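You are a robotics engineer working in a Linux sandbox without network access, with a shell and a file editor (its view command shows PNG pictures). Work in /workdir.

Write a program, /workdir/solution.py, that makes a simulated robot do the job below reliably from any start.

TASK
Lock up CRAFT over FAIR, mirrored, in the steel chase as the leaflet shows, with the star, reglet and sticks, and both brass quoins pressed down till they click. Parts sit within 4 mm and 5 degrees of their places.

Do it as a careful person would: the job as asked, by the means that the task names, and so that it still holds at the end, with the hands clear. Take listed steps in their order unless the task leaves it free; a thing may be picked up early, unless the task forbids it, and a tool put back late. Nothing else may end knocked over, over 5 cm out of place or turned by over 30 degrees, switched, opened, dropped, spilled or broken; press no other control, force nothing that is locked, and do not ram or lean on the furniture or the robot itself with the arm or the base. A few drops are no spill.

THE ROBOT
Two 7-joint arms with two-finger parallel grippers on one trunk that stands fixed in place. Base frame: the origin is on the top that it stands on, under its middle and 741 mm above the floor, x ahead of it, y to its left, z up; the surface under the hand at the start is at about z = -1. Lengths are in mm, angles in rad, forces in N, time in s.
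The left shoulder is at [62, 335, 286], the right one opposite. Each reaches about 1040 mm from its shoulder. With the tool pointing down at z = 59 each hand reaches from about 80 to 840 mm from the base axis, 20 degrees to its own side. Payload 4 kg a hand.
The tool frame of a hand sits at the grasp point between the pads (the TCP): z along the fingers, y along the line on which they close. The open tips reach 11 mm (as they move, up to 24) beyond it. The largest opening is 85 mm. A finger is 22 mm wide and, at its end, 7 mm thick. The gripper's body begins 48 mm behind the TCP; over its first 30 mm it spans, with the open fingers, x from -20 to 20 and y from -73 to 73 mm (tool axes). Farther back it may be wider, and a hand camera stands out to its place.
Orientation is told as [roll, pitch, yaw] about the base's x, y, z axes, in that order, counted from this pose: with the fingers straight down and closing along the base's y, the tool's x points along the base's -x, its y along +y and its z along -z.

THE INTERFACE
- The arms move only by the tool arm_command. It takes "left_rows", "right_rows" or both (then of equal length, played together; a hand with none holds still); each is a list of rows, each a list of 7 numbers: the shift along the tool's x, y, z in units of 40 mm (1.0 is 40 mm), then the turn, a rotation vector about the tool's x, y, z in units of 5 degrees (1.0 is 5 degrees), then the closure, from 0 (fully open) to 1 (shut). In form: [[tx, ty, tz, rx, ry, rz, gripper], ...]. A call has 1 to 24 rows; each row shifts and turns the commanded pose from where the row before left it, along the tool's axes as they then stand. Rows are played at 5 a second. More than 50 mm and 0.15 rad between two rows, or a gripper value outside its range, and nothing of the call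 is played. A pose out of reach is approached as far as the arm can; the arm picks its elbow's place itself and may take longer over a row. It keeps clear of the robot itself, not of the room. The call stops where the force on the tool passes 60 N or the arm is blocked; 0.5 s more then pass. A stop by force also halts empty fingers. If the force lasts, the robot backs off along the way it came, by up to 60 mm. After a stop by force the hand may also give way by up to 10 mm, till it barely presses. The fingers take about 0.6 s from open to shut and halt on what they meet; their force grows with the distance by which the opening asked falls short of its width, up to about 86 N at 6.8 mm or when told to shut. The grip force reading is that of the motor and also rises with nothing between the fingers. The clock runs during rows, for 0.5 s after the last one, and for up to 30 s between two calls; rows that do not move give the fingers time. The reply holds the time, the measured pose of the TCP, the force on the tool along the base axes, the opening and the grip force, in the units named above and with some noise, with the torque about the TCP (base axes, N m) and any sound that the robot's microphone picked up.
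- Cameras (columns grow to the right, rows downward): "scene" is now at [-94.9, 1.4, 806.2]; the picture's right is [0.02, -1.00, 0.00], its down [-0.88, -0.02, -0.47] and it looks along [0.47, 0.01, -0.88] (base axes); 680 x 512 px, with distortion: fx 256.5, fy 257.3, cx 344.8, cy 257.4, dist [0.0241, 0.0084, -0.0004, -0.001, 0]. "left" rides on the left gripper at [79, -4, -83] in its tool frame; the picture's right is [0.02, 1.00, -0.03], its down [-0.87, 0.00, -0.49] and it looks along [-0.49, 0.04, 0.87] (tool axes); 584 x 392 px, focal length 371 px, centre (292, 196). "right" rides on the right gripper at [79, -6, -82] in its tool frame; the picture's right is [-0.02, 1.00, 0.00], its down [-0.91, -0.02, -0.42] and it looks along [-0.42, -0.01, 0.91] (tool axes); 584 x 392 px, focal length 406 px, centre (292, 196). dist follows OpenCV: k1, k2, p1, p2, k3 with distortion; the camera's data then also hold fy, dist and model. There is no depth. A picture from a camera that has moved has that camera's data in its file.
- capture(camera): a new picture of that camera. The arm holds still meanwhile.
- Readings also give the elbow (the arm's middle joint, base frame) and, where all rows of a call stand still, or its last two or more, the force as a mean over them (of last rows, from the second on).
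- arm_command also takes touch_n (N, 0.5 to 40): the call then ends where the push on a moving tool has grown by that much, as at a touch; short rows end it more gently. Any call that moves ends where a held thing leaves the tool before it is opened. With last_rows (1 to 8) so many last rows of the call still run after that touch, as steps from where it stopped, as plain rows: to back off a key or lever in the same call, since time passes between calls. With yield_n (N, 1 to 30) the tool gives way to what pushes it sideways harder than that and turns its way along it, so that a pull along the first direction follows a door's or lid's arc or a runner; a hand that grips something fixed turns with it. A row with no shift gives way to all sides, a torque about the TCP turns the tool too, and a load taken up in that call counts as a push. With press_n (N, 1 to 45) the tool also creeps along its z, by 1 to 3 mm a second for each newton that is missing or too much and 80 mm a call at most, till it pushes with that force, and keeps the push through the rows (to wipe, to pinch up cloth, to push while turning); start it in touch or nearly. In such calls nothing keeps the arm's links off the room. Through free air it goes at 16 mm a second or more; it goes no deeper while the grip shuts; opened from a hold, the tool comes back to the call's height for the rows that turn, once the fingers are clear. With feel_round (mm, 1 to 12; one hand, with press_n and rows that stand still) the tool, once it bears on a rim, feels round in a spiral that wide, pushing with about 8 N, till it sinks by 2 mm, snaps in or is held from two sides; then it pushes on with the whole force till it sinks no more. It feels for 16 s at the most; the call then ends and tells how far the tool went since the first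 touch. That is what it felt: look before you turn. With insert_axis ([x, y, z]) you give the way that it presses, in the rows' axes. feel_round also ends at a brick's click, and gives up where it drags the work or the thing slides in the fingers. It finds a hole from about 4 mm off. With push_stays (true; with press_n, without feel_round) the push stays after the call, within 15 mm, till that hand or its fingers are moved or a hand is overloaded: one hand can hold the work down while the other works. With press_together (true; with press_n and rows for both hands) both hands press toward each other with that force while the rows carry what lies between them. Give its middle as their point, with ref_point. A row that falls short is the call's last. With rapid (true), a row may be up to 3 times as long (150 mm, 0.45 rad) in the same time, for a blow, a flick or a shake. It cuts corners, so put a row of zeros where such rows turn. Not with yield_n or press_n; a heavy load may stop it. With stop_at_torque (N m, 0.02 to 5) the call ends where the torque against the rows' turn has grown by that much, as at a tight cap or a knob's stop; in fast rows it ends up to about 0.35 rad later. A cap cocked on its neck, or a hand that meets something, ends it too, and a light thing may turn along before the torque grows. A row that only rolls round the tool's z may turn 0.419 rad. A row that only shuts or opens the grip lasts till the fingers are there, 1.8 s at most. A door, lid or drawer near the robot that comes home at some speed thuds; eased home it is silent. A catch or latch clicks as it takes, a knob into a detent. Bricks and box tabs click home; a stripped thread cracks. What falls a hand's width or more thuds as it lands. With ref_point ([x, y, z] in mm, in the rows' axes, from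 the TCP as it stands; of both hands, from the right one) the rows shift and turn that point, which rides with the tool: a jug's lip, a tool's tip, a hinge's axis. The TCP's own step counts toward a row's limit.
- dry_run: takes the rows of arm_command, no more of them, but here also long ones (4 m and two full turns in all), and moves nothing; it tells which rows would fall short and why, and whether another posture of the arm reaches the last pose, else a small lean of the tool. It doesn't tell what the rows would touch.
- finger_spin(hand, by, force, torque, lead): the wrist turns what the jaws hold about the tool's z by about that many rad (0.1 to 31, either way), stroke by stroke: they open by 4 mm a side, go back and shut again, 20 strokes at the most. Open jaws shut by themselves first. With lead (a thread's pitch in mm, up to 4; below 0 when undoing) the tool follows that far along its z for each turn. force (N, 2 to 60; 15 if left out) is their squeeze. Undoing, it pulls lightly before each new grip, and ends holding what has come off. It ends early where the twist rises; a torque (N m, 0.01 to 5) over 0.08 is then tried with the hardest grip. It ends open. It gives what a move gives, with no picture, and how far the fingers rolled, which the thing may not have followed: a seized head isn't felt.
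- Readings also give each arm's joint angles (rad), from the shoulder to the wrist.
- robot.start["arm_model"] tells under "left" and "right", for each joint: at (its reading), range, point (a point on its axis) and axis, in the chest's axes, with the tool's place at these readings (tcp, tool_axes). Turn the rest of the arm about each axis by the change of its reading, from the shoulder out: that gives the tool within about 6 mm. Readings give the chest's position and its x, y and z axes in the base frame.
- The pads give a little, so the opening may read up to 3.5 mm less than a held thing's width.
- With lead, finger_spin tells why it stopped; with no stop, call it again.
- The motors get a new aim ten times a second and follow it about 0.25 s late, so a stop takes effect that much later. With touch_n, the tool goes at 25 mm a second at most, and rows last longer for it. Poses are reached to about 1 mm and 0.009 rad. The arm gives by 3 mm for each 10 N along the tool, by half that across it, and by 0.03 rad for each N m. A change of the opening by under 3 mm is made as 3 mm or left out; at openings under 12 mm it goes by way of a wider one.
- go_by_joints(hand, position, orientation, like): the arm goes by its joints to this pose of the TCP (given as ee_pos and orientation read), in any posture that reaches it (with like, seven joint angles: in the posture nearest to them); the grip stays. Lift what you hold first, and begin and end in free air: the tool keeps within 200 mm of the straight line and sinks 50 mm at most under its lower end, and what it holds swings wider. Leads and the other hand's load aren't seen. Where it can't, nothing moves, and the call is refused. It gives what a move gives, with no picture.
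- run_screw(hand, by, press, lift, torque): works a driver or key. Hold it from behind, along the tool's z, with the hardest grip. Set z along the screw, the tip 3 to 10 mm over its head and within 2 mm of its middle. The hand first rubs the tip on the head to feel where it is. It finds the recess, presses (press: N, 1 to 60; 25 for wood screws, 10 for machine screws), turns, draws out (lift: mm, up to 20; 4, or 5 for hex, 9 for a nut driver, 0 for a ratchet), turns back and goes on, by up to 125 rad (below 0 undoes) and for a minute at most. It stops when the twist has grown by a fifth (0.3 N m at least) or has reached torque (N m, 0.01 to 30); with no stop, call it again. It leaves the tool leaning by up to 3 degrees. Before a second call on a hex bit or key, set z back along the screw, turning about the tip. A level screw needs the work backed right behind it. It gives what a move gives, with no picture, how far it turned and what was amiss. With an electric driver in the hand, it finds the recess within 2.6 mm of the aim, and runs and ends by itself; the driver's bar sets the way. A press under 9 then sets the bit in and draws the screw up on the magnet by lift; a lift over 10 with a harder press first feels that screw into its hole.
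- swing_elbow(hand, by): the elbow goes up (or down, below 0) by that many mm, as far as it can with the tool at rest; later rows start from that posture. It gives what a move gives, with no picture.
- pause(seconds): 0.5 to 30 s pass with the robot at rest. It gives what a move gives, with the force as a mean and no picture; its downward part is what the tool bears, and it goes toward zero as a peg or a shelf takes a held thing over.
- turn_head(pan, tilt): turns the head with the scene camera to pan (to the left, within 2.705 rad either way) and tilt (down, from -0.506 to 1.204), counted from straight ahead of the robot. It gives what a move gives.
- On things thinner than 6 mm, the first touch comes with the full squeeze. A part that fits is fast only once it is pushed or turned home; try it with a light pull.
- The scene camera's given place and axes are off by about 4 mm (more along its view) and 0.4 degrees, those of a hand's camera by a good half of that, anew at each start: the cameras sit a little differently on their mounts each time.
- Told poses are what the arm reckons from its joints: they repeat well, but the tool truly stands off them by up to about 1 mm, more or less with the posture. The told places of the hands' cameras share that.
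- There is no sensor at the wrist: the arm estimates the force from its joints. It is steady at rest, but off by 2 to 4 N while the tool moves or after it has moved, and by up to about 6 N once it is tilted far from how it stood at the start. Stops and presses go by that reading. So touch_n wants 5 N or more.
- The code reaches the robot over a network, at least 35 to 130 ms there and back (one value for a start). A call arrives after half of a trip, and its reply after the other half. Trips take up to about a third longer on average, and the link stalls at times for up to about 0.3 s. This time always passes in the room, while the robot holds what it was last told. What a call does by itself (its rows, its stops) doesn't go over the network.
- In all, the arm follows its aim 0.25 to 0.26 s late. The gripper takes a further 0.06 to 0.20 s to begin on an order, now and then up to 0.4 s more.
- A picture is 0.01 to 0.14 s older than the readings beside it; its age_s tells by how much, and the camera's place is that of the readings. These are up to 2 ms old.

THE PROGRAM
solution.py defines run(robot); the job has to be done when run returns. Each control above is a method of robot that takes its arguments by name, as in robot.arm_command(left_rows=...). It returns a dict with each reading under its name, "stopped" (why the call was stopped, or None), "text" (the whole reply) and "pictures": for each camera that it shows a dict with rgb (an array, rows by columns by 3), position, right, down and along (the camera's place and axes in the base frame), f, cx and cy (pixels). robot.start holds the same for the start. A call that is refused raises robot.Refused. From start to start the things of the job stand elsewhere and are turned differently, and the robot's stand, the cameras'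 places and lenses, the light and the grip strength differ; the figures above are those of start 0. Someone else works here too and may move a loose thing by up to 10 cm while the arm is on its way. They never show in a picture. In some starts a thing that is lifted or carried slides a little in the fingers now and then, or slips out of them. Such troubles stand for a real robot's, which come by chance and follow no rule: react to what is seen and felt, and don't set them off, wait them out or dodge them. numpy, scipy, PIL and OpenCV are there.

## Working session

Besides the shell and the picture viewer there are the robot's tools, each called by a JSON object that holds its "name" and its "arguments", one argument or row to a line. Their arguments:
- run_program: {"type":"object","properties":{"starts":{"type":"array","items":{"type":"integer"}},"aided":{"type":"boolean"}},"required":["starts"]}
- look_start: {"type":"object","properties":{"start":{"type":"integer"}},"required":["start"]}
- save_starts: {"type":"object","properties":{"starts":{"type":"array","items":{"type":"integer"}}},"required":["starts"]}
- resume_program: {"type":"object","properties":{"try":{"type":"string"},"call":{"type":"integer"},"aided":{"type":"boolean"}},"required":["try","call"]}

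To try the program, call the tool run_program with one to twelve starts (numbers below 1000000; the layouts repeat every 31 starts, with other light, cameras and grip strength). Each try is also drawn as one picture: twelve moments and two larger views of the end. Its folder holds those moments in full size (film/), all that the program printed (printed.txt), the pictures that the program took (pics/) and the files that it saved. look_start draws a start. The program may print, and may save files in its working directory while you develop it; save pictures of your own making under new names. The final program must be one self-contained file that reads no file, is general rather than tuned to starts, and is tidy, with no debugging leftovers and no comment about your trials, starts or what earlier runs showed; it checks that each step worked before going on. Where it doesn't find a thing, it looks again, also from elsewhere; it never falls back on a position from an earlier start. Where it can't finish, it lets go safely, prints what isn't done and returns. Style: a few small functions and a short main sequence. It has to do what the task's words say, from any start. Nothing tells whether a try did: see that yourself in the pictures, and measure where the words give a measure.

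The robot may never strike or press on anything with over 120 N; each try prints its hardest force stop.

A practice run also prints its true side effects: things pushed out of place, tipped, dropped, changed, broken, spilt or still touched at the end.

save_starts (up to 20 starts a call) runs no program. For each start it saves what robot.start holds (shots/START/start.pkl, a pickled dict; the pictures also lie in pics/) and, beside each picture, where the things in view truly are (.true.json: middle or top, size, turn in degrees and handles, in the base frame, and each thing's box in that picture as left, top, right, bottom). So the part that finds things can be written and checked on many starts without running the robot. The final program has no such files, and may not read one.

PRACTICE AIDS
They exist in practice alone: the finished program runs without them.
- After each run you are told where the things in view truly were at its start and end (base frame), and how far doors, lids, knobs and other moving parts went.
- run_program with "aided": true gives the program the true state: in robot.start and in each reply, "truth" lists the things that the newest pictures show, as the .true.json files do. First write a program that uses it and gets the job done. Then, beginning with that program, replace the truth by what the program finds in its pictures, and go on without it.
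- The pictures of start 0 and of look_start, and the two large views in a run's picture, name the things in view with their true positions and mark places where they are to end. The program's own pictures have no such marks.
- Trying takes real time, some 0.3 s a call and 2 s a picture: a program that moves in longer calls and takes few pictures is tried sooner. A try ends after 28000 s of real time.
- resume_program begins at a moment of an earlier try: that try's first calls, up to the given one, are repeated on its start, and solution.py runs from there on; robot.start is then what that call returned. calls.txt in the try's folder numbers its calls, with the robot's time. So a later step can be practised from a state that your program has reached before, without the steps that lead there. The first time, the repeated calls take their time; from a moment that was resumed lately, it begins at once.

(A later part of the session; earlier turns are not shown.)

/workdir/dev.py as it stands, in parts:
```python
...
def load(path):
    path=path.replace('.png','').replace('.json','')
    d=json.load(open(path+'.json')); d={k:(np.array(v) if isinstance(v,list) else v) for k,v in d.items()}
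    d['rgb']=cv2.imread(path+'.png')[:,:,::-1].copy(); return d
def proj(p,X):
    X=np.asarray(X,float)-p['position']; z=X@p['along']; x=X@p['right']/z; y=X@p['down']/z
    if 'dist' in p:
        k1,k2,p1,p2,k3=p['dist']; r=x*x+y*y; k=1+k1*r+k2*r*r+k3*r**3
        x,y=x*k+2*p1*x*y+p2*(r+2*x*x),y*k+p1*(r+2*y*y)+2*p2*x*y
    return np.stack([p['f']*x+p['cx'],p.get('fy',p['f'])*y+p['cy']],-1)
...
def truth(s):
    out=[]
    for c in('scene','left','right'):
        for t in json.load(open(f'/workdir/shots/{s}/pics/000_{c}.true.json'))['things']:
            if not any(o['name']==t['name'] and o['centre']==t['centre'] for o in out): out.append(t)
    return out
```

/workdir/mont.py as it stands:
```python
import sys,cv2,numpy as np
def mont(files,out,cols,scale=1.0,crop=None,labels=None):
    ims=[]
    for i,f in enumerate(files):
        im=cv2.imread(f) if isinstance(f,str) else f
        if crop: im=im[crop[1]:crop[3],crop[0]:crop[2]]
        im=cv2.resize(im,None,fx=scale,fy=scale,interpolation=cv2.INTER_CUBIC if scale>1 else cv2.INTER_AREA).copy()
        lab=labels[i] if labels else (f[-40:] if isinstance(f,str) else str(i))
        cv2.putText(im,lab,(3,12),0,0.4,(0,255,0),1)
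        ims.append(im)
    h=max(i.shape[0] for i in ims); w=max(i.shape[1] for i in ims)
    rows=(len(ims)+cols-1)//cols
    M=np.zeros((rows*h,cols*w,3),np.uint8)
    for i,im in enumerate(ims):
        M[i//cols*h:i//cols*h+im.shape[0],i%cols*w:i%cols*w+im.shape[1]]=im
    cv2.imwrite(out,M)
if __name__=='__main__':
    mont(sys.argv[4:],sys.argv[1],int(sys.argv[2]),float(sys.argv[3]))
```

View /workdir/tmp/m.png

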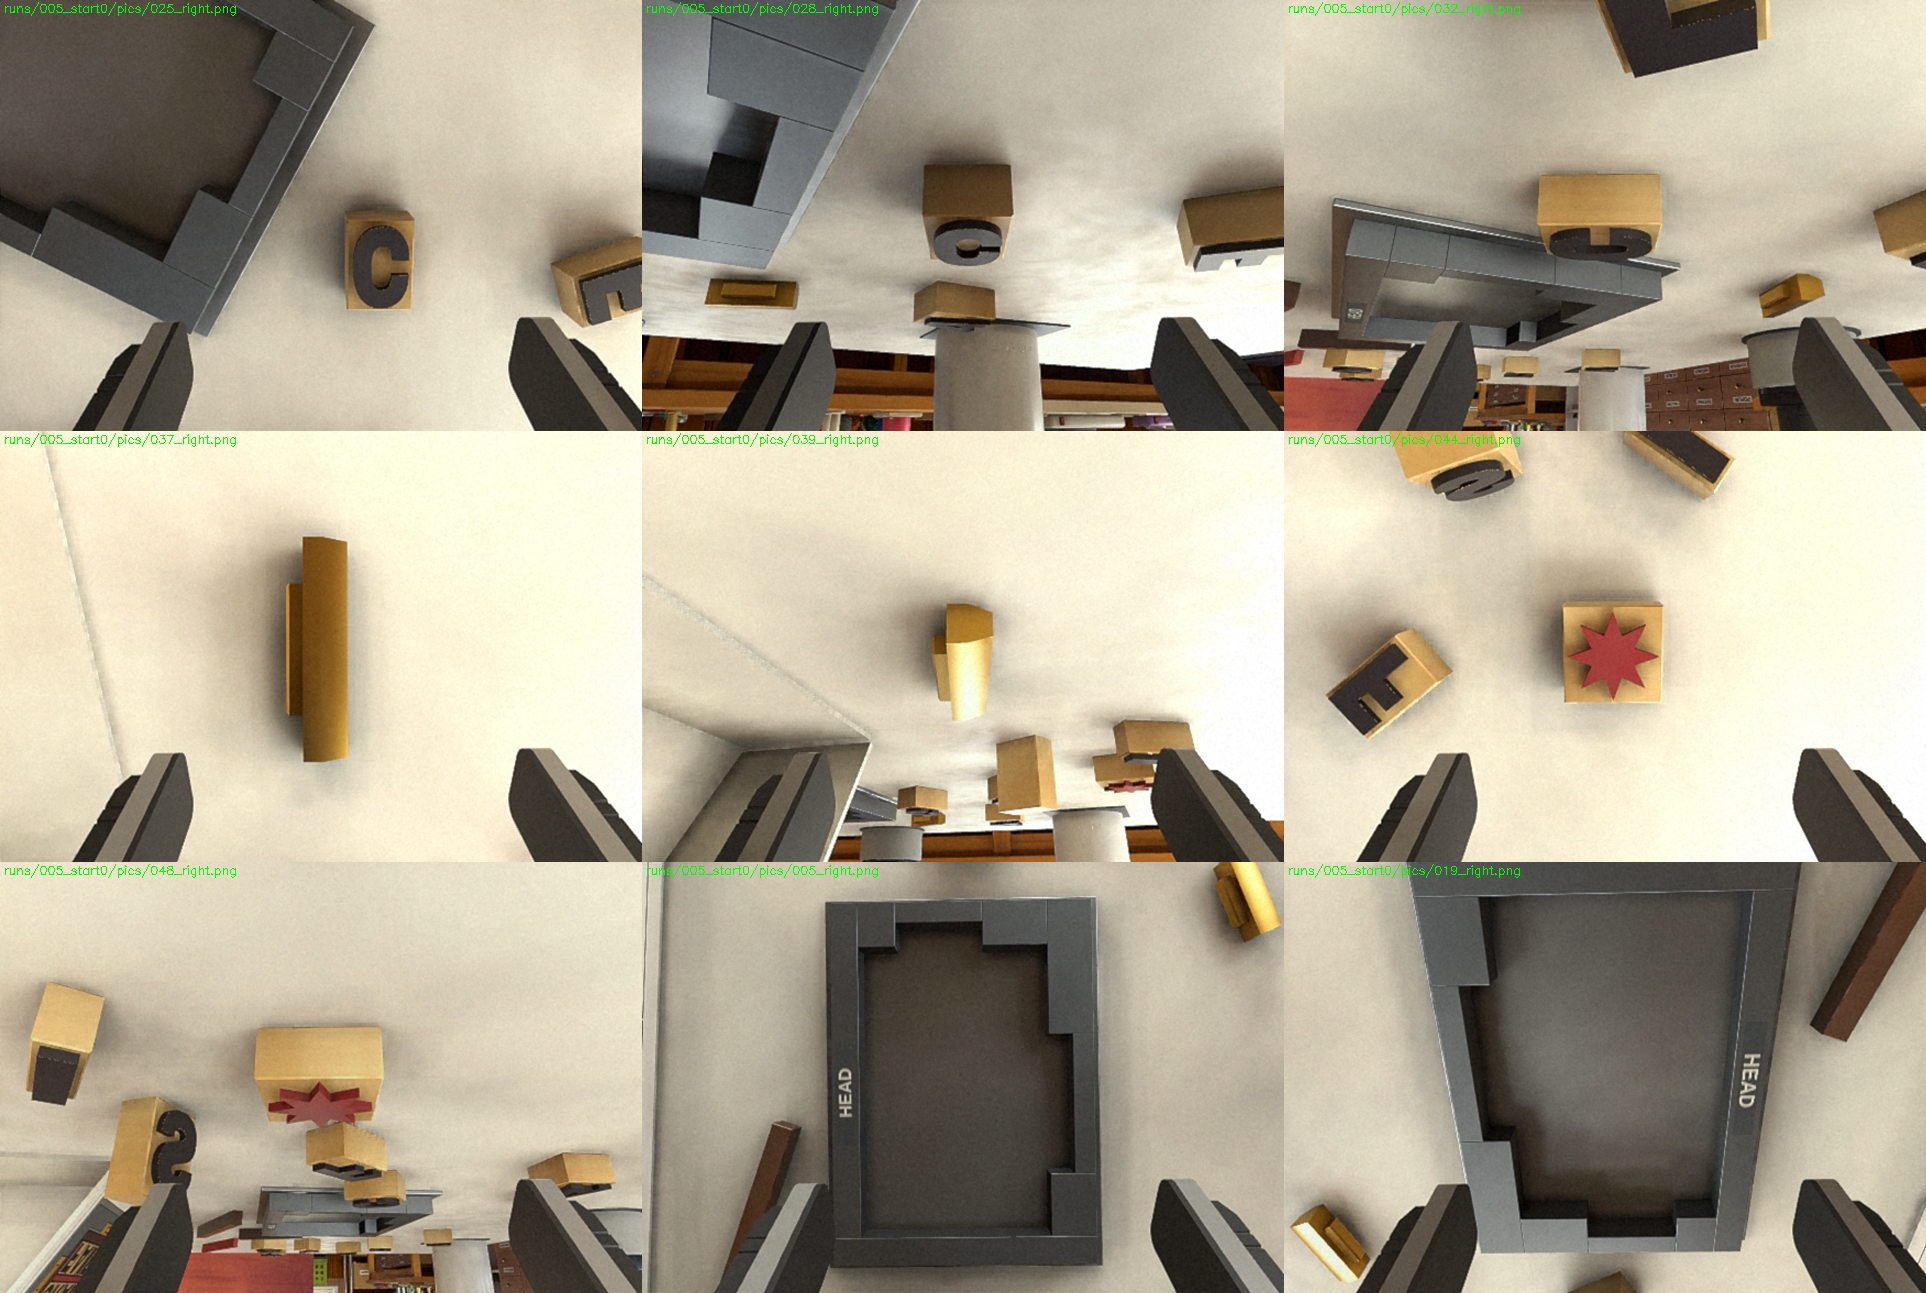

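View /workdir/tmp/m2.png

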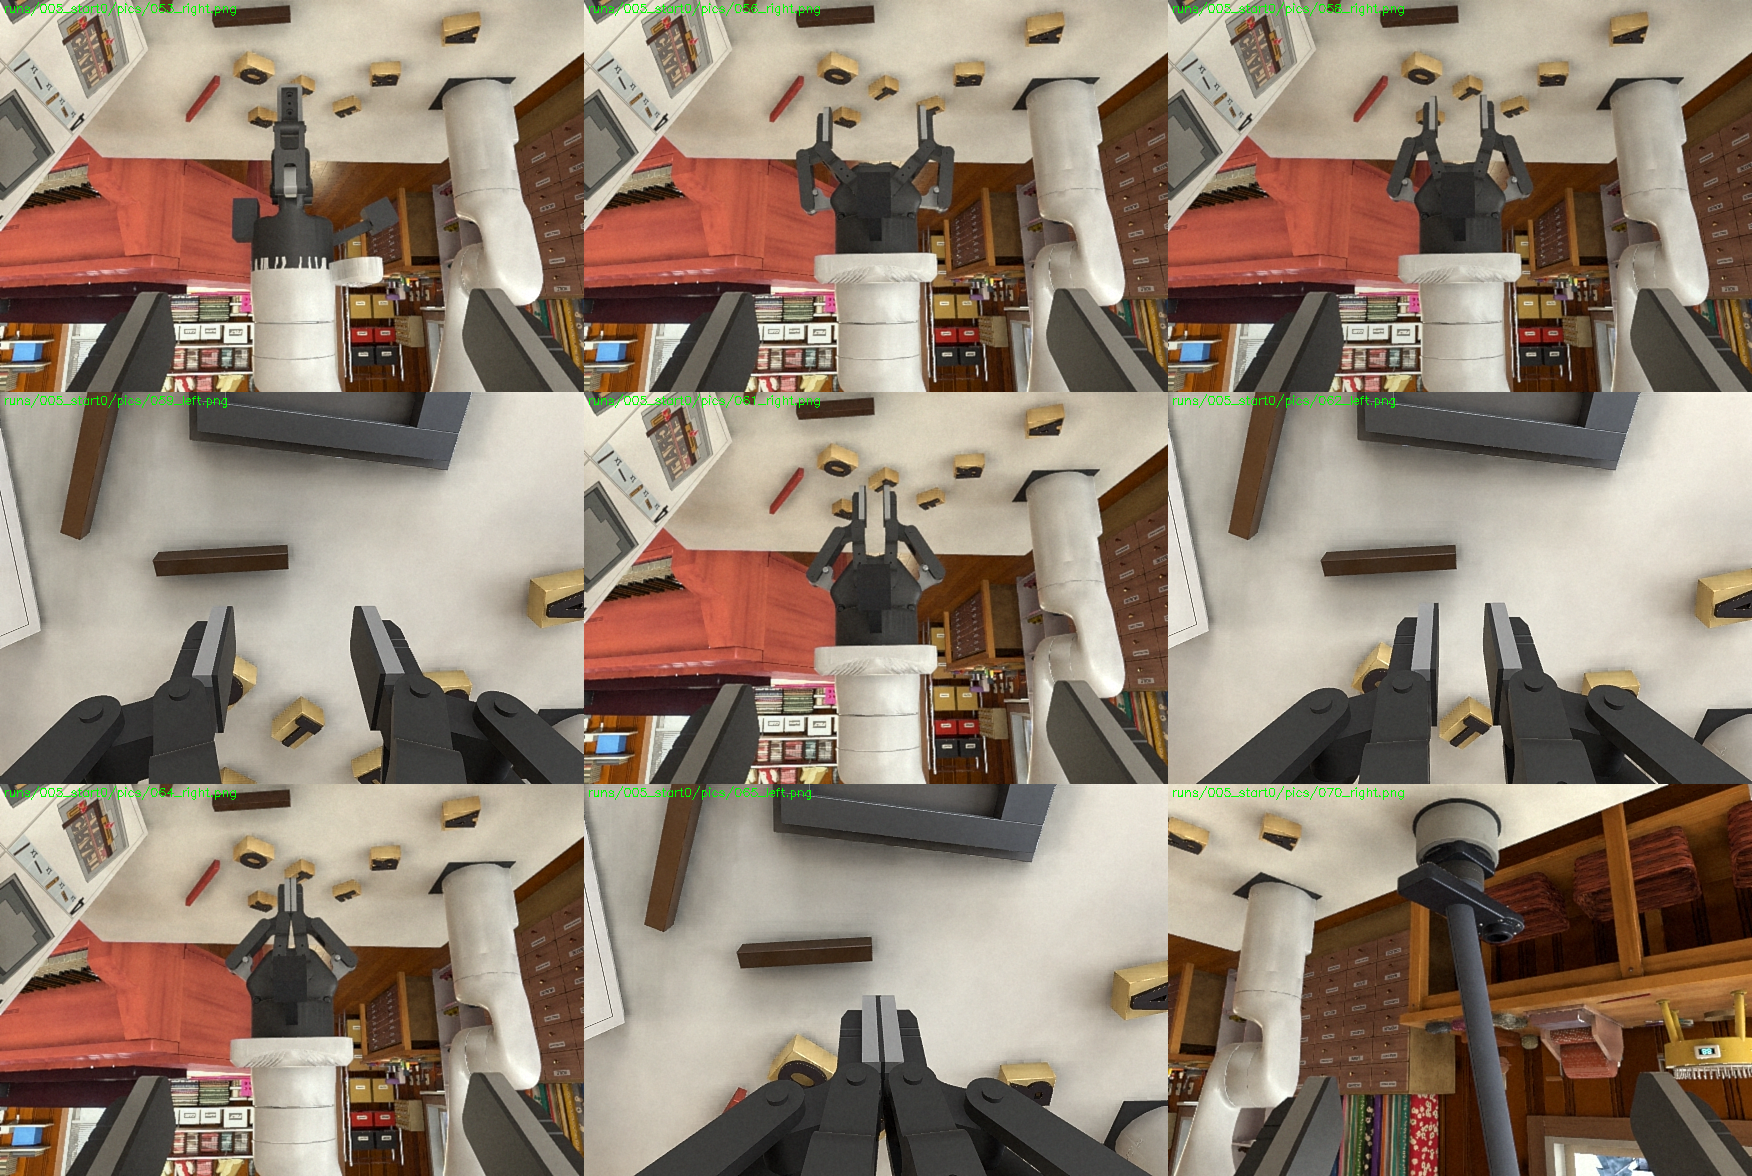

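```bash
cd /workdir; cat > ba.py <<'E'
from dev import *
from scipy.optimize import least_squares
from scipy.spatial.transform import Rotation as Rot
from scipy.ndimage import map_coordinates
f=sorted(glob.glob('runs/005_start0/pics/*_right.png'))[1:]
P=[load(x) for x in f]
def fix(p,c):
    q=dict(p); R=np.array([p['right'],p['down'],p['along']]).T
    q['position']=p['position']+R@c[:3]; R=R@Rot.from_rotvec(np.radians(c[3:6])).as_matrix()
    q['right'],q['down'],q['along']=R.T; q['f']=p['f']*(1+c[6]/100); return q
names='cx cy cz rx ry rz df x y yaw z0 W H w h t fl top floor a1 a2 b1 b2'.split()
x0=np.array([0,0,0,0,0,0,0, 320,-48,-96,-1, 177,121,161,105,14,6,19,3, 34,112, 21,71],float)
def segs(x):
    d=dict(zip(names,x)); W,H,w,h,t,fl,top,floor,a1,a2,b1,b2=x[11:]
    inner=[(0,0),(w,0),(w,-b1),(W,-b1),(W,-b2),(w,-b2),(w,-h),(a2,-h),(a2,-H),(a1,-H),(a1,-h),(0,-h)]
    rect=lambda m:[(-m,m),(W+m,m),(W+m,-H-m),(-m,-H-m)]
    S=[]
    for k,(poly,z) in enumerate(((inner,top),(rect(t),top),(rect(t+fl),floor),(inner,floor))):
        for a,b in zip(poly,poly[1:]+poly[:1]): S.append([(*a,z),(*b,z)])
    S=np.array(S)-[W/2,-H/2,0]
    R=Rot.from_euler('z',d['yaw'],degrees=True).as_matrix()
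    return S@R.T+[d['x'],d['y'],d['z0']]
kind=np.array([0]*12+[1]*4+[2]*4+[3]*12)
def meas(p,x,rng):
    q=fix(p,x); S=segs(x); g=cv2.GaussianBlur(np.log(p['rgb'].astype(np.float32).mean(2)+20),(0,0),.6); out=[]
    for i,(a,b) in enumerate(S):
        L=np.linalg.norm(b-a); n=max(1,int(L/14)); inw=np.cross(b-a,[0,0,1])/L
        view=(q['position']-a)@inw/(q['position'][2]-a[2])
        if kind[i]==3 and view<.4: continue
        if kind[i]==0 and 0<view<.3: continue
        if kind[i]==1 and view<.45: continue
        if kind[i]==2 and not 0<view<.3: continue
        for j in range(n):
            ts=(j+np.linspace(.15,.85,12))/n; uv=proj(q,a+ts[:,None]*(b-a)); t=uv[-1]-uv[0]; nn=np.array([-t[1],t[0]])/np.linalg.norm(t)
            m=uv.mean(0)
            if not(12<m[0]<572 and 12<m[1]<380) or (m[1]>275 and (m[0]<190 or m[0]>450)): continue
            o=np.arange(-rng-1,rng+1.01,.25); pts=uv[:,None]+o[:,None]*nn
            pr=map_coordinates(g,[pts[...,1],pts[...,0]],order=1).mean(0); gr=np.abs(pr[8:]-pr[:-8]); k=gr.argmax()
            if gr[k]>.06: out.append((i,ts.mean(),proj(q,a+ts.mean()*(b-a))+o[k+4]*nn,nn))
    return [np.array(v) for v in zip(*out)]
if __name__=='__main__':
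  for freef in (0,1):
    x=x0.copy()
    for rng in (8,6,4,3,2.5,2):
        M=[meas(p,x,rng) for p in P[:9]]
        def res(x):
            S=segs(x); r=[]
            for p,(i,t,uv,n) in zip(P,M):
                r.append(((proj(fix(p,x),S[i,0]+t[:,None]*(S[i,1]-S[i,0]))-uv)*n).sum(1))
            w=np.r_[[.05]*3,[.5]*3,.1 if freef else 100,0,0,0,100,[.03 if rng<7 else 10]*12]
            return np.r_[np.concatenate(r),(x-x0)*w]
        s=least_squares(res,x,loss='cauchy',f_scale=rng/6); x=s.x
    print(len(s.fun),np.median(np.abs(s.fun))); print({k:float(round(v,2)) for k,v in zip(names,x)})
    if not freef: np.save('tmp/ba.npy',x)
E
python3 ba.py
```

```text
404 0.2582771802456796
{'cx': 0.21, 'cy': -1.25, 'cz': -1.72, 'rx': 0.14, 'ry': 0.12, 'rz': -0.67, 'df': -0.0, 'x': 320.03, 'y': -48.69, 'yaw': -95.25, 'z0': -1.0, 'W': 175.38, 'H': 123.11, 'w': 162.31, 'h': 109.69, 't': 11.29, 'fl': 7.32, 'top': 20.28, 'floor': 5.02, 'a1': 35.36, 'a2': 112.4, 'b1': 25.37, 'b2': 73.62}
405 0.26468038031867513
{'cx': 0.11, 'cy': -1.37, 'cz': -1.48, 'rx': 0.11, 'ry': 0.14, 'rz': -0.68, 'df': -0.08, 'x': 320.06, 'y': -48.69, 'yaw': -95.24, 'z0': -1.0, 'W': 175.4, 'H': 123.14, 'w': 162.3, 'h': 109.73, 't': 11.24, 'fl': 7.32, 'top': 20.24, 'floor': 4.94, 'a1': 35.35, 'a2': 112.41, 'b1': 25.47, 'b2': 73.67}
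```

```bash
cd /workdir; python3 - <<'E'
from ba import *
x=np.load('tmp/ba.npy')
ims=[]
for i in (0,5):
    q=fix(P[i],x); im=top(q,x[7:9],(180,236),.25,18,np.radians(x[9]+90)).astype(np.float32)
    im=np.clip((im-20)*2.2,0,255).astype(np.uint8)[:,:,::-1].copy()
    for k in range(-110,111,10):
        c=int(471.5+k*4); cv2.line(im,(c,0),(c,12),(0,0,255)); cv2.putText(im,str(k),(c-10,24),0,.35,(0,0,255))
        r=int(359.5+k*4); cv2.line(im,(0,r),(12,r),(0,0,255)); cv2.putText(im,str(-k),(14,r+3),0,.35,(0,0,255))
    ims.append(im)
mont(ims,'tmp/m.png',2)
E
```

```text
(no output)
```

View /workdir/tmp/m.png

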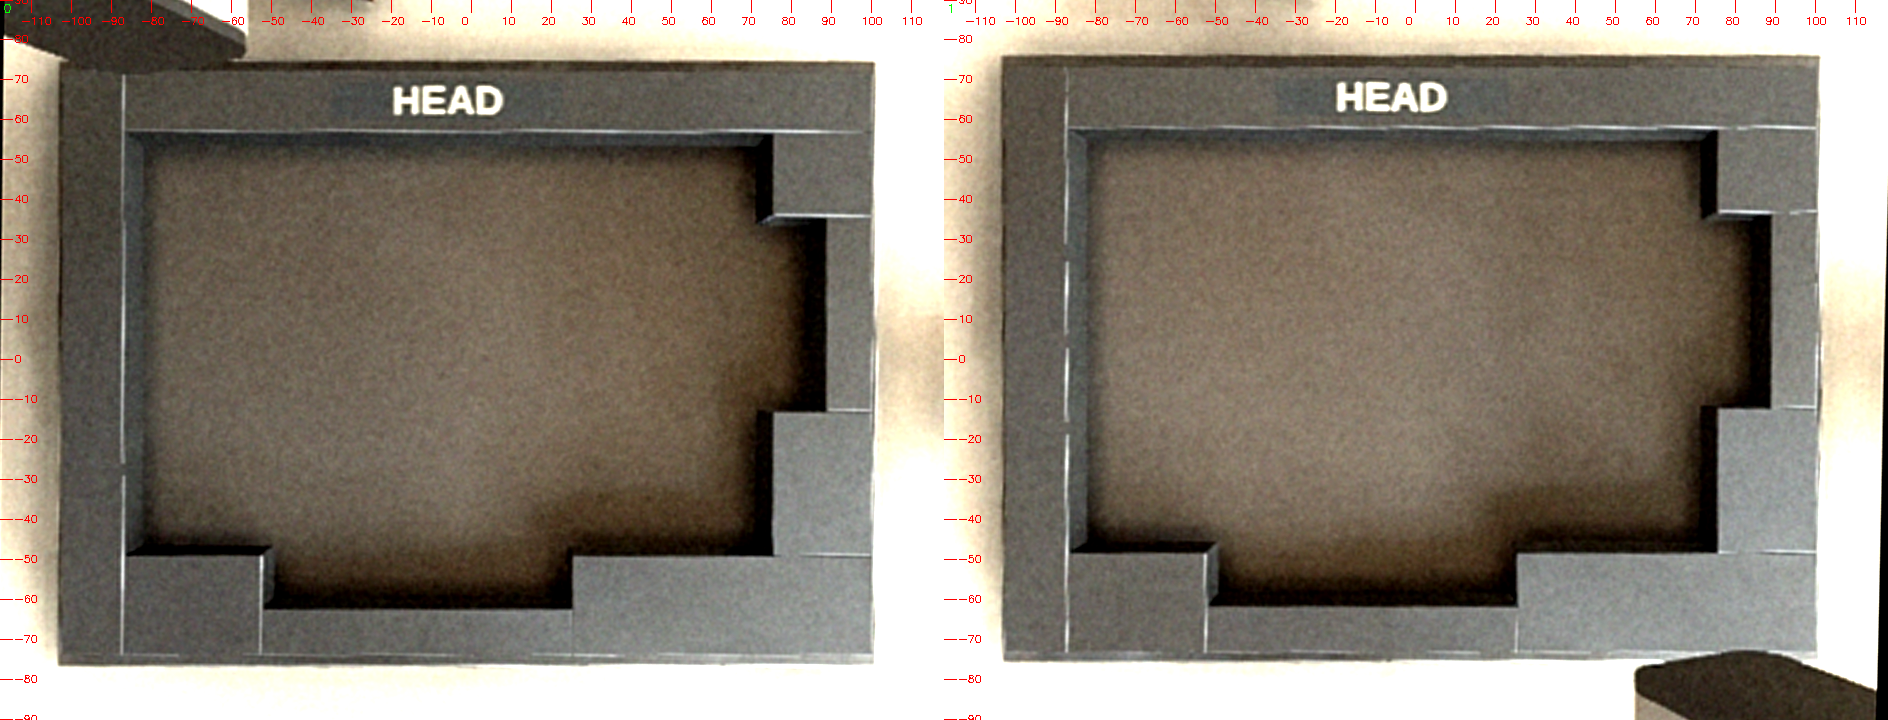

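```bash
cd /workdir; python3 - <<'E'
s=open('ba.py').read()
s=s.replace("b1 b2'","b1 b2 t2'").replace("320,-48,-96,-1, 177,121,161,105,14,6,19,3, 34,112, 21,71]","317.5,-49.5,-95.3,-1, 176,119.5,163,106,16,6.5,19,3, 34.5,112, 21,70,11.5]")
s=s.replace("a1,a2,b1,b2=x[11:]","a1,a2,b1,b2,t2=x[11:]").replace("rect=lambda m:[(-m,m),(W+m,m),(W+m,-H-m),(-m,-H-m)]","rect=lambda m:[(-m,m),(W+m+t2-t,m),(W+m+t2-t,-H-m-t2+t),(-m,-H-m-t2+t)]").replace("]*12]","]*13]").replace("(8,6,4,3,2.5,2)","(7,4,3,2.5,2,2,2)")
open('ba.py','w').write(s)
E
python3 ba.py; python3 - <<'E'
from dev import *
import collections
from scipy.optimize import linprog
# ratios between true sizes over all layouts
rows=collections.defaultdict(list)
for s in range(31):
    T=truth(s); S={t['name']:t['size'] for t in T}
    k=(S['long spacing stick'][0]+S['thin red reglet'][0]+S['short spacing stick'][0]+S['long quoin'][0])/(156+144+89+75.5)
    for n,v in S.items(): rows[n].append(np.array(v)/k)
    if s<1: print(k)
for n,v in rows.items(): print(n,np.mean(v,0).round(2),np.std(v,0).round(2),len(v))
E
```

```text
448 0.2598305112138999
{'cx': -0.55, 'cy': -1.79, 'cz': -1.63, 'rx': -0.02, 'ry': 0.28, 'rz': -0.67, 'df': -0.0, 'x': 317.86, 'y': -48.62, 'yaw': -95.21, 'z0': -1.0, 'W': 174.98, 'H': 118.97, 'w': 161.82, 'h': 105.52, 't': 15.38, 'fl': 7.25, 'top': 20.26, 'floor': 5.48, 'a1': 35.01, 'a2': 112.04, 'b1': 21.24, 'b2': 69.48, 't2': 11.26}
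452 0.2445272569037324
{'cx': -0.49, 'cy': -0.77, 'cz': -0.48, 'rx': 0.15, 'ry': 0.24, 'rz': -0.59, 'df': -1.02, 'x': 317.73, 'y': -48.52, 'yaw': -95.32, 'z0': -1.0, 'W': 175.19, 'H': 119.09, 'w': 161.97, 'h': 105.61, 't': 15.52, 'fl': 7.28, 'top': 20.85, 'floor': 6.26, 'a1': 35.22, 'a2': 112.16, 'b1': 21.24, 'b2': 69.5, 't2': 11.24}
1.0118406889128095Traceback (most recent call last):
  File "<stdin>", line 8, in <module>
KeyError: 'short spacing stick'
```

```bash
cd /workdir; cat > ba2.py <<'E'
from ba import *
N=len(x0); views=P[:9]
def shifted(p,d):
    q=dict(p); q['position']=p['position']+d[:3]; R=Rot.from_rotvec(np.radians(d[3:])).as_matrix()
    for k in('right','down','along'): q[k]=R@p[k]
    return q
for freef in (0,1):
    x=np.r_[np.load('tmp/ba.npy'),np.zeros(6*len(views))]
    for rng in (2.5,2,2):
        M=[meas(shifted(p,x[N+6*j:][:6]),x[:N],rng) for j,p in enumerate(views)]
        def res(x):
            S=segs(x[:N]); r=[]
            for j,(p,(i,t,uv,n)) in enumerate(zip(views,M)):
                r.append(((proj(fix(shifted(p,x[N+6*j:][:6]),x),S[i,0]+t[:,None]*(S[i,1]-S[i,0]))-uv)*n).sum(1))
            w=np.r_[[.05]*3,[.5]*3,.1 if freef else 100,0,0,0,100,[.03]*13]
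            return np.r_[np.concatenate(r),(x[:N]-x0)*w,x[N:]*np.tile([.2,.2,.2,1.5,1.5,1.5],len(views))]
        s=least_squares(res,x,loss='cauchy',f_scale=.3,max_nfev=25); x=s.x
    print(len(s.fun),np.median(np.abs(s.fun))); print({k:float(round(v,2)) for k,v in zip(names,x)})
    if not freef: print(x[N:].reshape(-1,6).round(2)); np.save('tmp/ba2.npy',x[:N])
E
python3 ba2.py; python3 - <<'E'
from dev import *
import collections
rows=collections.defaultdict(list);K=[]
for s in range(31):
    T=truth(s); S={t['name']:t['size'] for t in T}
    nom={'long spacing stick':156,'thin red reglet':144,'short spacing stick':89,'long quoin':75.5}
    k=sum(S[n][0] for n in nom if n in S)/sum(v for n,v in nom.items() if n in S)
    for n,v in S.items(): rows[n].append(np.array(v)/k)
    K.append(round(k,3))
    if len([t for t in T if t['name'][:8] not in ('letter s','letter o','letter e','poster l','steel ch')])<15: print('missing in',s)
print(K)
for n,v in rows.items(): print(n,np.mean(v,0).round(2),np.std(v,0).round(2),len(v))
E
```

```text
503 0.16919732167895002
{'cx': -0.27, 'cy': -1.86, 'cz': 0.47, 'rx': 0.03, 'ry': 0.18, 'rz': -0.38, 'df': 0.0, 'x': 317.76, 'y': -49.04, 'yaw': -95.53, 'z0': -1.0, 'W': 174.12, 'H': 118.27, 'w': 160.95, 'h': 105.05, 't': 15.18, 'fl': 7.04, 'top': 18.89, 'floor': 3.97, 'a1': 35.08, 'a2': 111.37, 'b1': 21.23, 'b2': 69.35, 't2': 11.3}
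[[ 0.48  0.38  0.76  0.    0.02 -0.14]
 [ 0.03  0.21  0.61 -0.28 -0.04 -0.02]
 [-0.2  -0.01 -0.44 -0.07  0.04  0.05]
 [-0.02 -0.25  0.64 -0.02 -0.01  0.03]
 [ 0.12 -0.69 -0.37 -0.02  0.08 -0.03]
 [-0.35  0.22  0.32  0.02  0.06 -0.05]
 [ 0.47 -0.09 -0.26  0.07  0.07 -0.01]
 [-0.25 -0.25 -0.74 -0.03  0.02  0.09]
 [-0.21  0.4  -0.43 -0.03  0.18  0.08]]
518 0.16774195861478586
{'cx': -0.29, 'cy': -2.08, 'cz': -0.51, 'rx': -0.06, 'ry': 0.19, 'rz': -0.38, 'df': 0.55, 'x': 317.78, 'y': -49.12, 'yaw': -95.52, 'z0': -1.0, 'W': 173.82, 'H': 118.13, 'w': 160.64, 'h': 104.93, 't': 15.15, 'fl': 7.07, 'top': 19.07, 'floor': 4.18, 'a1': 34.6, 'a2': 111.16, 'b1': 21.21, 'b2': 69.22, 't2': 11.3}
missing in 8
missing in 11
missing in 16
missing in 17
missing in 22
missing in 23
missing in 27
[1.012, 1.016, 1.143, 1.098, 1.012, 1.104, 1.044, 0.984, 1.126, 1.005, 0.984, 1.074, 1.061, 1.029, 1.02, 0.984, 0.98, 1.007, 0.992, 1.005, 1.117, 1.113, 0.984, 0.995, 1.018, 1.008, 1.147, 0.99, 1.014, 1.061, 1.139]
letter c type block [27.82 39.85 21.98] [0.28 0.31 0.29] 31
letter r type block [30.68 39.85 21.98] [0.25 0.31 0.29] 31
letter a type block [32.54 39.85 21.98] [0.23 0.31 0.29] 31
letter f type block [25.07 39.85 21.98] [0.32 0.31 0.29] 31
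letter t type block [26.44 39.86 21.96] [0.25 0.31 0.28] 30
letter i type block [14.29 39.85 21.98] [0.3  0.31 0.29] 31
star type block [39.85 39.85 21.98] [0.31 0.31 0.29] 31
thin red reglet [144.04   8.03  15.06] [0.24 0.19 0.23] 31
short spacing stick [88.61 12.03 15.07] [0.22 0.23 0.23] 30
long spacing stick [156.38  12.02  15.06] [0.25 0.23 0.23] 31
short quoin [15.06 47.17 20.98] [0.23 0.3  0.27] 31
long quoin [75.46 15.06 20.98] [0.22 0.23 0.27] 31
letter s type block [29.51 40.29 21.39] [2.44 3.06 1.55] 5
letter o type block [34.84 40.87 22.73] [1.96 2.49 1.43] 10
poster leaflet [406.55 186.26 256.73] [21.32  9.8  13.4 ] 18
steel chase [214.34 158.87  18.88] [0.37 0.28 0.34] 5
```

```bash
cd /workdir; cat >> dev.py <<'E'
def plane(p,o,a,b,ra,rb,res,gain=1,step=20):
    A=np.arange(ra[0],ra[1],res); B=np.arange(rb[1],rb[0],-res)
    X=np.array(o)+A[None,:,None]*np.array(a)+B[:,None,None]*np.array(b)
    uv=proj(p,X).astype(np.float32); im=cv2.remap(p['rgb'],uv[...,0],uv[...,1],cv2.INTER_CUBIC)
    im=np.clip(im*float(gain),0,255).astype(np.uint8)[:,:,::-1].copy(); ov=im.copy()
    for k in range(-1000,1001,step):
        c=int(round((k-ra[0])/res)); r=int(round((rb[1]-k)/res))
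        cv2.line(ov,(c,0),(c,9999),(255,255,0)); cv2.line(ov,(0,r),(9999,r),(255,255,0))
    im=cv2.addWeighted(im,.75,ov,.25,0)
    for k in range(-1000,1001,step*2):
        c=int(round((k-ra[0])/res)); r=int(round((rb[1]-k)/res))
        cv2.putText(im,str(k),(c-8,10),0,.35,(255,0,255)); cv2.putText(im,str(k),(0,r+3),0,.35,(255,0,255))
    return im
E
python3 - <<'E'
from ba import *
x=np.load('tmp/ba2.npy')
L=lambda n:fix(load(f'runs/005_start0/pics/{n:03d}_right.png'),x)
d=lambda a:np.array([np.cos(np.radians(a)),np.sin(np.radians(a)),0])
ims=[plane(L(53),[350.5,101,150],[-1,0,0],[0,0,1],(-110,120),(-30,200),.45,1.4),
plane(L(61),[350.5,100,150],[-1,0,0],[0,0,1],(-110,120),(-30,200),.45,1.4),
plane(L(70),[0,0,0],[1,0,0],[0,0,1],(-170,170),(-40,300),.66,1.4),
plane(L(48),np.array([351,-399,-1])-20.2*d(94),d(4),[0,0,1],(-32,32),(-5,40),.125,1,5),
plane(L(39),np.array([558,-349,-1])-38*d(159),d(69),[0,0,1],(-32,32),(-5,40),.125,1,5),
plane(L(37),np.array([558,-349,14]),d(159),d(249),(-42,42),(-25,25),.165,1,5)]
mont(ims,'tmp/m.png',3)
E
```

```text
(no output)
```

View /workdir/tmp/m.png

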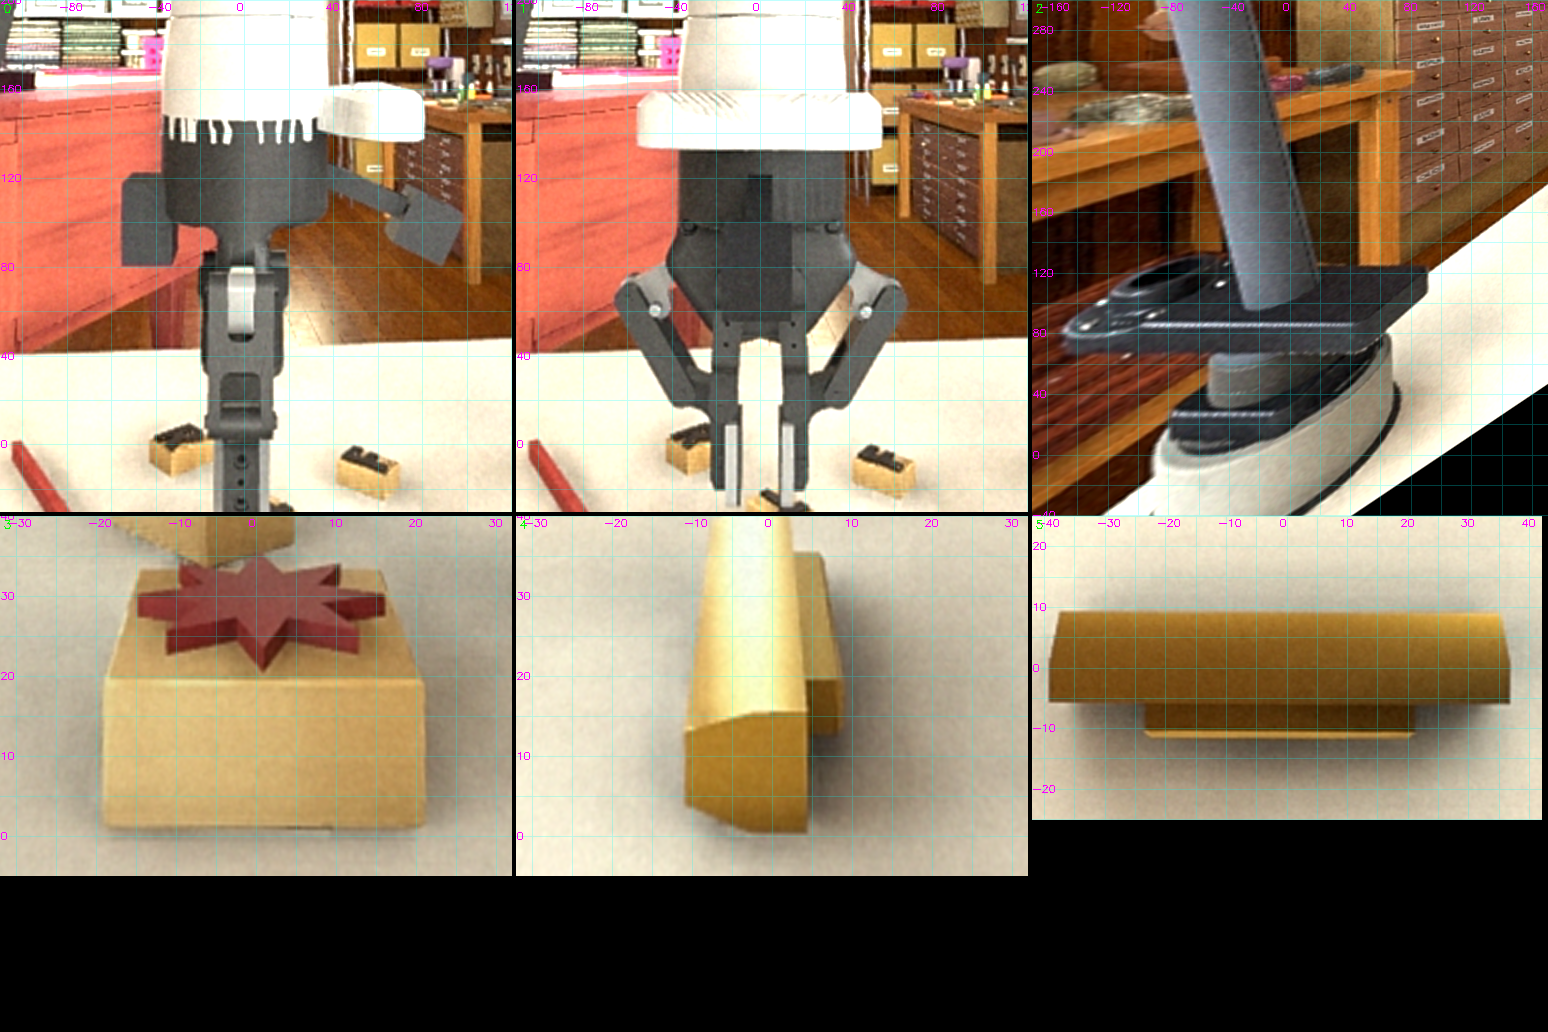

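```bash
cd /workdir; cat > exp_base.py <<'E'
import numpy as np, time
from scipy.spatial.transform import Rotation as Rot
R0=np.diag([-1.,1,-1])
def tip(g): return np.sqrt(57.5**2-(g/2-5.5)**2)-33
class Arm:
    def __init__(s,robot,h):
        s.r=robot; s.h=h; s.take(robot.start); s.g=0
    def take(s,d):
        s.d=d; s.p=np.array(d[s.h+'_ee_pos']); s.R=Rot.from_euler('xyz',d[s.h+'_orientation']).as_matrix()@R0
    def go(s,p,R=None,step=40,tag='',still=1,**k):
        R=s.R if R is None else R
        p=np.array(p,float); rv=Rot.from_matrix(s.R.T@R).as_rotvec()
        n=int(max(1,np.ceil(np.linalg.norm(p-s.p)/step),np.ceil(np.linalg.norm(rv)/.14)))
        rows=[]
        for i in range(n):
            Ri=s.R@Rot.from_rotvec(rv*i/n).as_matrix()
            rows.append([*(Ri.T@(p-s.p)/n/40),*(np.degrees(rv)/n/5),s.g])
        rows+= [[0]*6+[s.g]]*still
        for i in range(0,len(rows),24):
            d=s.r.arm_command(**{s.h+'_rows':rows[i:i+24]},**k)
            if d['stopped']: break
        s.take(d)
        if tag or d['stopped']: print(tag,s.p.round(1),'err',(s.p-p).round(1),np.degrees(Rot.from_matrix(s.R.T@R).as_rotvec()).round(2),d['stopped'],'F',d[s.h+'_wrist_force'],'gap',d[s.h+'_finger_gap'],d[s.h+'_grip_force'],{k:v for k,v in d.items() if k not in s.r.start and 'allow' not in k})
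        return d
    def grip(s,g,tag='grip'):
        s.g=1-g/85; return s.go(s.p,tag=tag)
    def cap(s): s.r.capture(camera=s.h)
def ori(r,p,y): return Rot.from_euler('xyz',np.radians([r,p,y])).as_matrix()@R0
E
cat exp_base.py - > solution.py <<'E'
K=1.0095; Y=-95.53
def ch(u,v,z): return np.array([317.76,-49.04,-1])+Rot.from_euler('z',Y,degrees=True).apply([(u-86.3)*K,(58.6-v)*K,z])
up=np.array([0,0,1.])
def run(robot):
    L=Arm(robot,'left'); R=Arm(robot,'right')
    L.go([400,400,330]); R.go([400,-300,200],ori(0,0,90))
    O=ori(0,0,Y+360); R.go(ch(80,50,100),ori(0,0,180)); R.go(ch(80,50,60),O,tag='big')
    for i in range(3): R.go(ch(80,50,60),O,tag='corr')
    for i in range(3): R.go(ch(80+.5*i+.5,50,60),O,tag='small')
    R.grip(6)
    R.go(ch(80,50,36),O,tag='down')
    R.go(ch(80,50,22),O,step=.7,touch_n=5,tag='touch'); R.go(R.p,tag='still',still=3)
    R.go(ch(80,50,36),O,tag='up'); R.go(ch(80,50,22),O,step=2,touch_n=5,tag='touch');R.go(R.p,tag='still',still=3)
    R.go(ch(80,50,36),O,tag='up'); R.go(ch(18,50,36),O,tag='side')
    for u in (13,12,11,10,9,8,7,6): R.go(ch(u,50,36),O,tag=f'push {u}',still=3)
    R.go(ch(18,50,36),O,tag='side');R.go(ch(8,50,36),O,step=.7,touch_n=5,tag='touch')
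    R.go(ch(30,50,80),O); R.grip(60)
    P=ori(0,0,294); c=np.array([299,-204,-1+18*K-7+tip(40)])
    R.go(c+60*up,P); R.cap(); R.go(c+15*up,P); R.go(c,P,step=10,tag='at C'); R.grip(36)
    R.go(c+50*up,P,tag='lift'); R.cap()
    z=(4+18)*K-7+tip(40)
    R.go(ch(17,23,z+40),O); R.go(ch(17,23,z+22),O,tag='hover'); R.cap()
    R.go(ch(17,23,z+5),O,step=4,touch_n=6,tag='low')
    R.go(ch(17,18,z+5),O,step=.7,touch_n=5,tag='head'); 
    R.go(R.p+ch(12,20.3,0)-ch(17,20,0),O,step=.7,touch_n=5,tag='left'); R.cap()
    R.grip(45); R.cap(); R.go(R.p+60*up); R.grip(65); R.cap()
    # short quoin, long axis along yaw -74
    q=np.array([147,-135,6.5]); 
    for pit in (45,-45):
      for yw in (196,16):
        print(pit,yw,robot.dry_run(right_rows=[[*(R.R.T@(q+60*up-R.p)/40),*(np.degrees(Rot.from_matrix(R.R.T@ori(0,pit,yw)).as_rotvec())/5),0]])['text'])
    P=ori(0,0,196); R.go(q+90*up,P); R.cap(); R.go(q+(tip(47)-5)*up,P,step=10,touch_n=8,tag='at Q'); R.grip(43); R.go(q+70*up,P); R.cap()
    q=np.array([430,-200,6.5]); P=ori(0,0,270); R.go(q+70*up,P); R.go(q+(tip(47)-5)*up,P,step=8,touch_n=6,tag='put'); R.grip(62); R.go(q+100*up,P); R.cap()
E
```

```text
(no output)
```

{"name": "run_program", "arguments": {
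  "starts": [0],
  "aided": true
}}

```text
start 0: the program ran to its end; ended at 92 s after 65 calls; force stops 0; side effects: none; picture: runs/006_start0/film.png
truly, at the start (base frame, mm): letter c type block middle [299.0, -204.0, 10.0], turned 114.0 degrees; letter r type block middle [405.0, 383.0, 10.0], turned 50.0 degrees; letter a type block middle [174.0, -251.0, 10.0], turned -5.0 degrees; letter f type block middle [331.0, -304.0, 10.0], turned 42.0 degrees; letter t type block middle [340.0, 287.0, 10.0], turned 140.0 degrees; letter f type block middle [261.0, 349.0, 10.0], turned -54.0 degrees; letter a type block middle [146.0, 157.0, 10.0], turned -76.0 degrees; letter i type block middle [431.0, -419.0, 10.0], turned 150.0 degrees; letter r type block middle [218.0, 251.0, 10.0], turned 94.0 degrees; star type block middle [351.0, -399.0, 10.0], turned 4.0 degrees; thin red reglet middle [500.0, 324.0, 6.0], turned -122.0 degrees; short spacing stick middle [395.0, 129.0, 6.0], turned 4.0 degrees; long spacing stick middle [457.0, 37.0, 6.0], turned -115.0 degrees; short quoin middle [147.0, -135.0, 6.0], turned -164.0 degrees; long quoin middle [558.0, -349.0, 6.0], turned 159.0 degrees; letter s type block middle [423.0, -340.0, 20.0], turned -69.0 degrees
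truly, at the end (base frame, mm): letter c type block middle [363.0, 20.0, 13.0], turned 84.0 degrees; letter r type block middle [405.0, 383.0, 10.0], turned 50.0 degrees; letter a type block middle [174.0, -251.0, 10.0], turned -5.0 degrees; letter f type block middle [331.0, -304.0, 10.0], turned 42.0 degrees; letter t type block middle [340.0, 287.0, 10.0], turned 140.0 degrees; letter f type block middle [261.0, 349.0, 10.0], turned -54.0 degrees; letter a type block middle [146.0, 157.0, 10.0], turned -76.0 degrees; letter i type block middle [431.0, -419.0, 10.0], turned 150.0 degrees; letter r type block middle [218.0, 251.0, 10.0], turned 94.0 degrees; star type block middle [351.0, -399.0, 10.0], turned 4.0 degrees; thin red reglet middle [500.0, 324.0, 6.0], turned -122.0 degrees; short spacing stick middle [395.0, 129.0, 6.0], turned 4.0 degrees; long spacing stick middle [457.0, 37.0, 6.0], turned -115.0 degrees; short quoin middle [147.0, -135.0, 6.0], turned -164.0 degrees; long quoin middle [558.0, -349.0, 6.0], turned 159.0 degrees; letter s type block middle [423.0, -340.0, 20.0], turned -69.0 degrees
force': [-0.6, -0.28, 0.3]}
at C [ 300.  -203.6   32.8] err [ 1.   0.4 -0. ] [ 0.11  0.4  -0.  ] None F [0.2, 0.1, 0.0] gap 59.9 0.0 {}
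grip [ 300.  -203.6   32.9] err [0.  0.  0.1] [0. 0. 0.] None F [0.2, 0.2, 0.1] gap 40.3 33.5 {'left_mean force': [1.04, -0.32, 1.45], 'right_mean force': [0.18, 0.19, 0.15]}
lift [ 298.8 -203.8   83. ] err [-0.2  0.2  0.2] [-0.11 -0.11 -0.  ] None F [-0.5, 1.0, 0.9] gap 40.3 32.9 {}
hover [360.3  17.3  59.1] err [0.  0.2 0.2] [-0.29  0.4  -0.15] None F [-0.5, 0.5, 0.7] gap 40.3 34.0 {}
low [360.4  17.6  42. ] err [0.1 0.5 0.1] [ 0.17 -0.23 -0.15] None F [1.1, 1.2, 1.0] gap 40.3 33.3 {}
head [364.2  16.2  41.9] err [-1.1 -0.4  0. ] [-0.11  0.17  0.02] None F [-2.6, 0.5, 2.5] gap 40.3 33.8 {}
left [364.7  20.4  42.1] err [ 0.3 -0.9  0.2] [-0.11  0.29  0.02] None F [-2.5, -0.6, 1.4] gap 40.3 33.3 {}
grip [365.7  20.4  41.9] err [ 1.   0.  -0.2] [-0.   -0.46  0.  ] None F [0.6, 0.5, 2.1] gap 45.1 0.0 {'left_mean force': [1.09, -0.27, 1.46], 'right_mean force': [-0.28, 0.27, 1.98]}
grip [365.6  20.8 102.1] err [ 0.   0.  -0.2] [ 0.    0.11 -0.  ] None F [0.5, 0.9, -0.9] gap 65.2 0.0 {'left_mean force': [1.09, -0.28, 1.45], 'right_mean force': [0.47, 1.0, -0.99]}
45 196 right hand would fall short: row 1 (row 1: joint 4 at its end (1 is at the shoulder); short by 141.0 mm and 0.733 rad; no clear posture reaches the last pose from here; it does with the tool turned by [-0.07, -0.209, -0.122] rad about the base axes)
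45 16 every row is in reach
-45 196 every row is in reach
-45 16 right hand would fall short: row 1 (row 1: joint 4 at its end (1 is at the shoulder); short by 69.0 mm and 0.524 rad; no clear posture reaches the last pose from here; it does with the tool turned by [-0.175, -0.052, -0.192] rad about the base axes)
at Q [ 147.2 -134.    68.2] err [ 0.2  1.  45.1] [0.   0.   0.02] None F [-0.1, -0.2, -0.5] gap 65.2 0.0 {'right hand out of reach, approached as far as the arm can': 'row 4 (row 4: joint 4 at its end (1 is at the shoulder); short by 9.0 mm and 0.0 rad)'}
grip [ 147.2 -134.    68.2] err [0. 0. 0.] [0.   0.   0.06] None F [-0.1, -0.1, -0.3] gap 43.1 0.2 {'left_mean force': [1.28, -0.33, 1.35], 'right_mean force': [-0.06, -0.16, -0.41]}
put [ 430.  -199.6   23.2] err [0.  0.4 0.1] [-0.06  0.17 -0.13] None F [0.0, 0.0, 1.3] gap 43.1 0.0 {}
grip [ 430.  -199.5   23.2] err [0.  0.1 0. ] [0. 0. 0.] None F [0.0, 0.0, 1.3] gap 62.4 0.1 {'left_mean force': [1.31, -0.41, 1.28], 'right_mean force': [0.04, 0.03, 1.35]}
```

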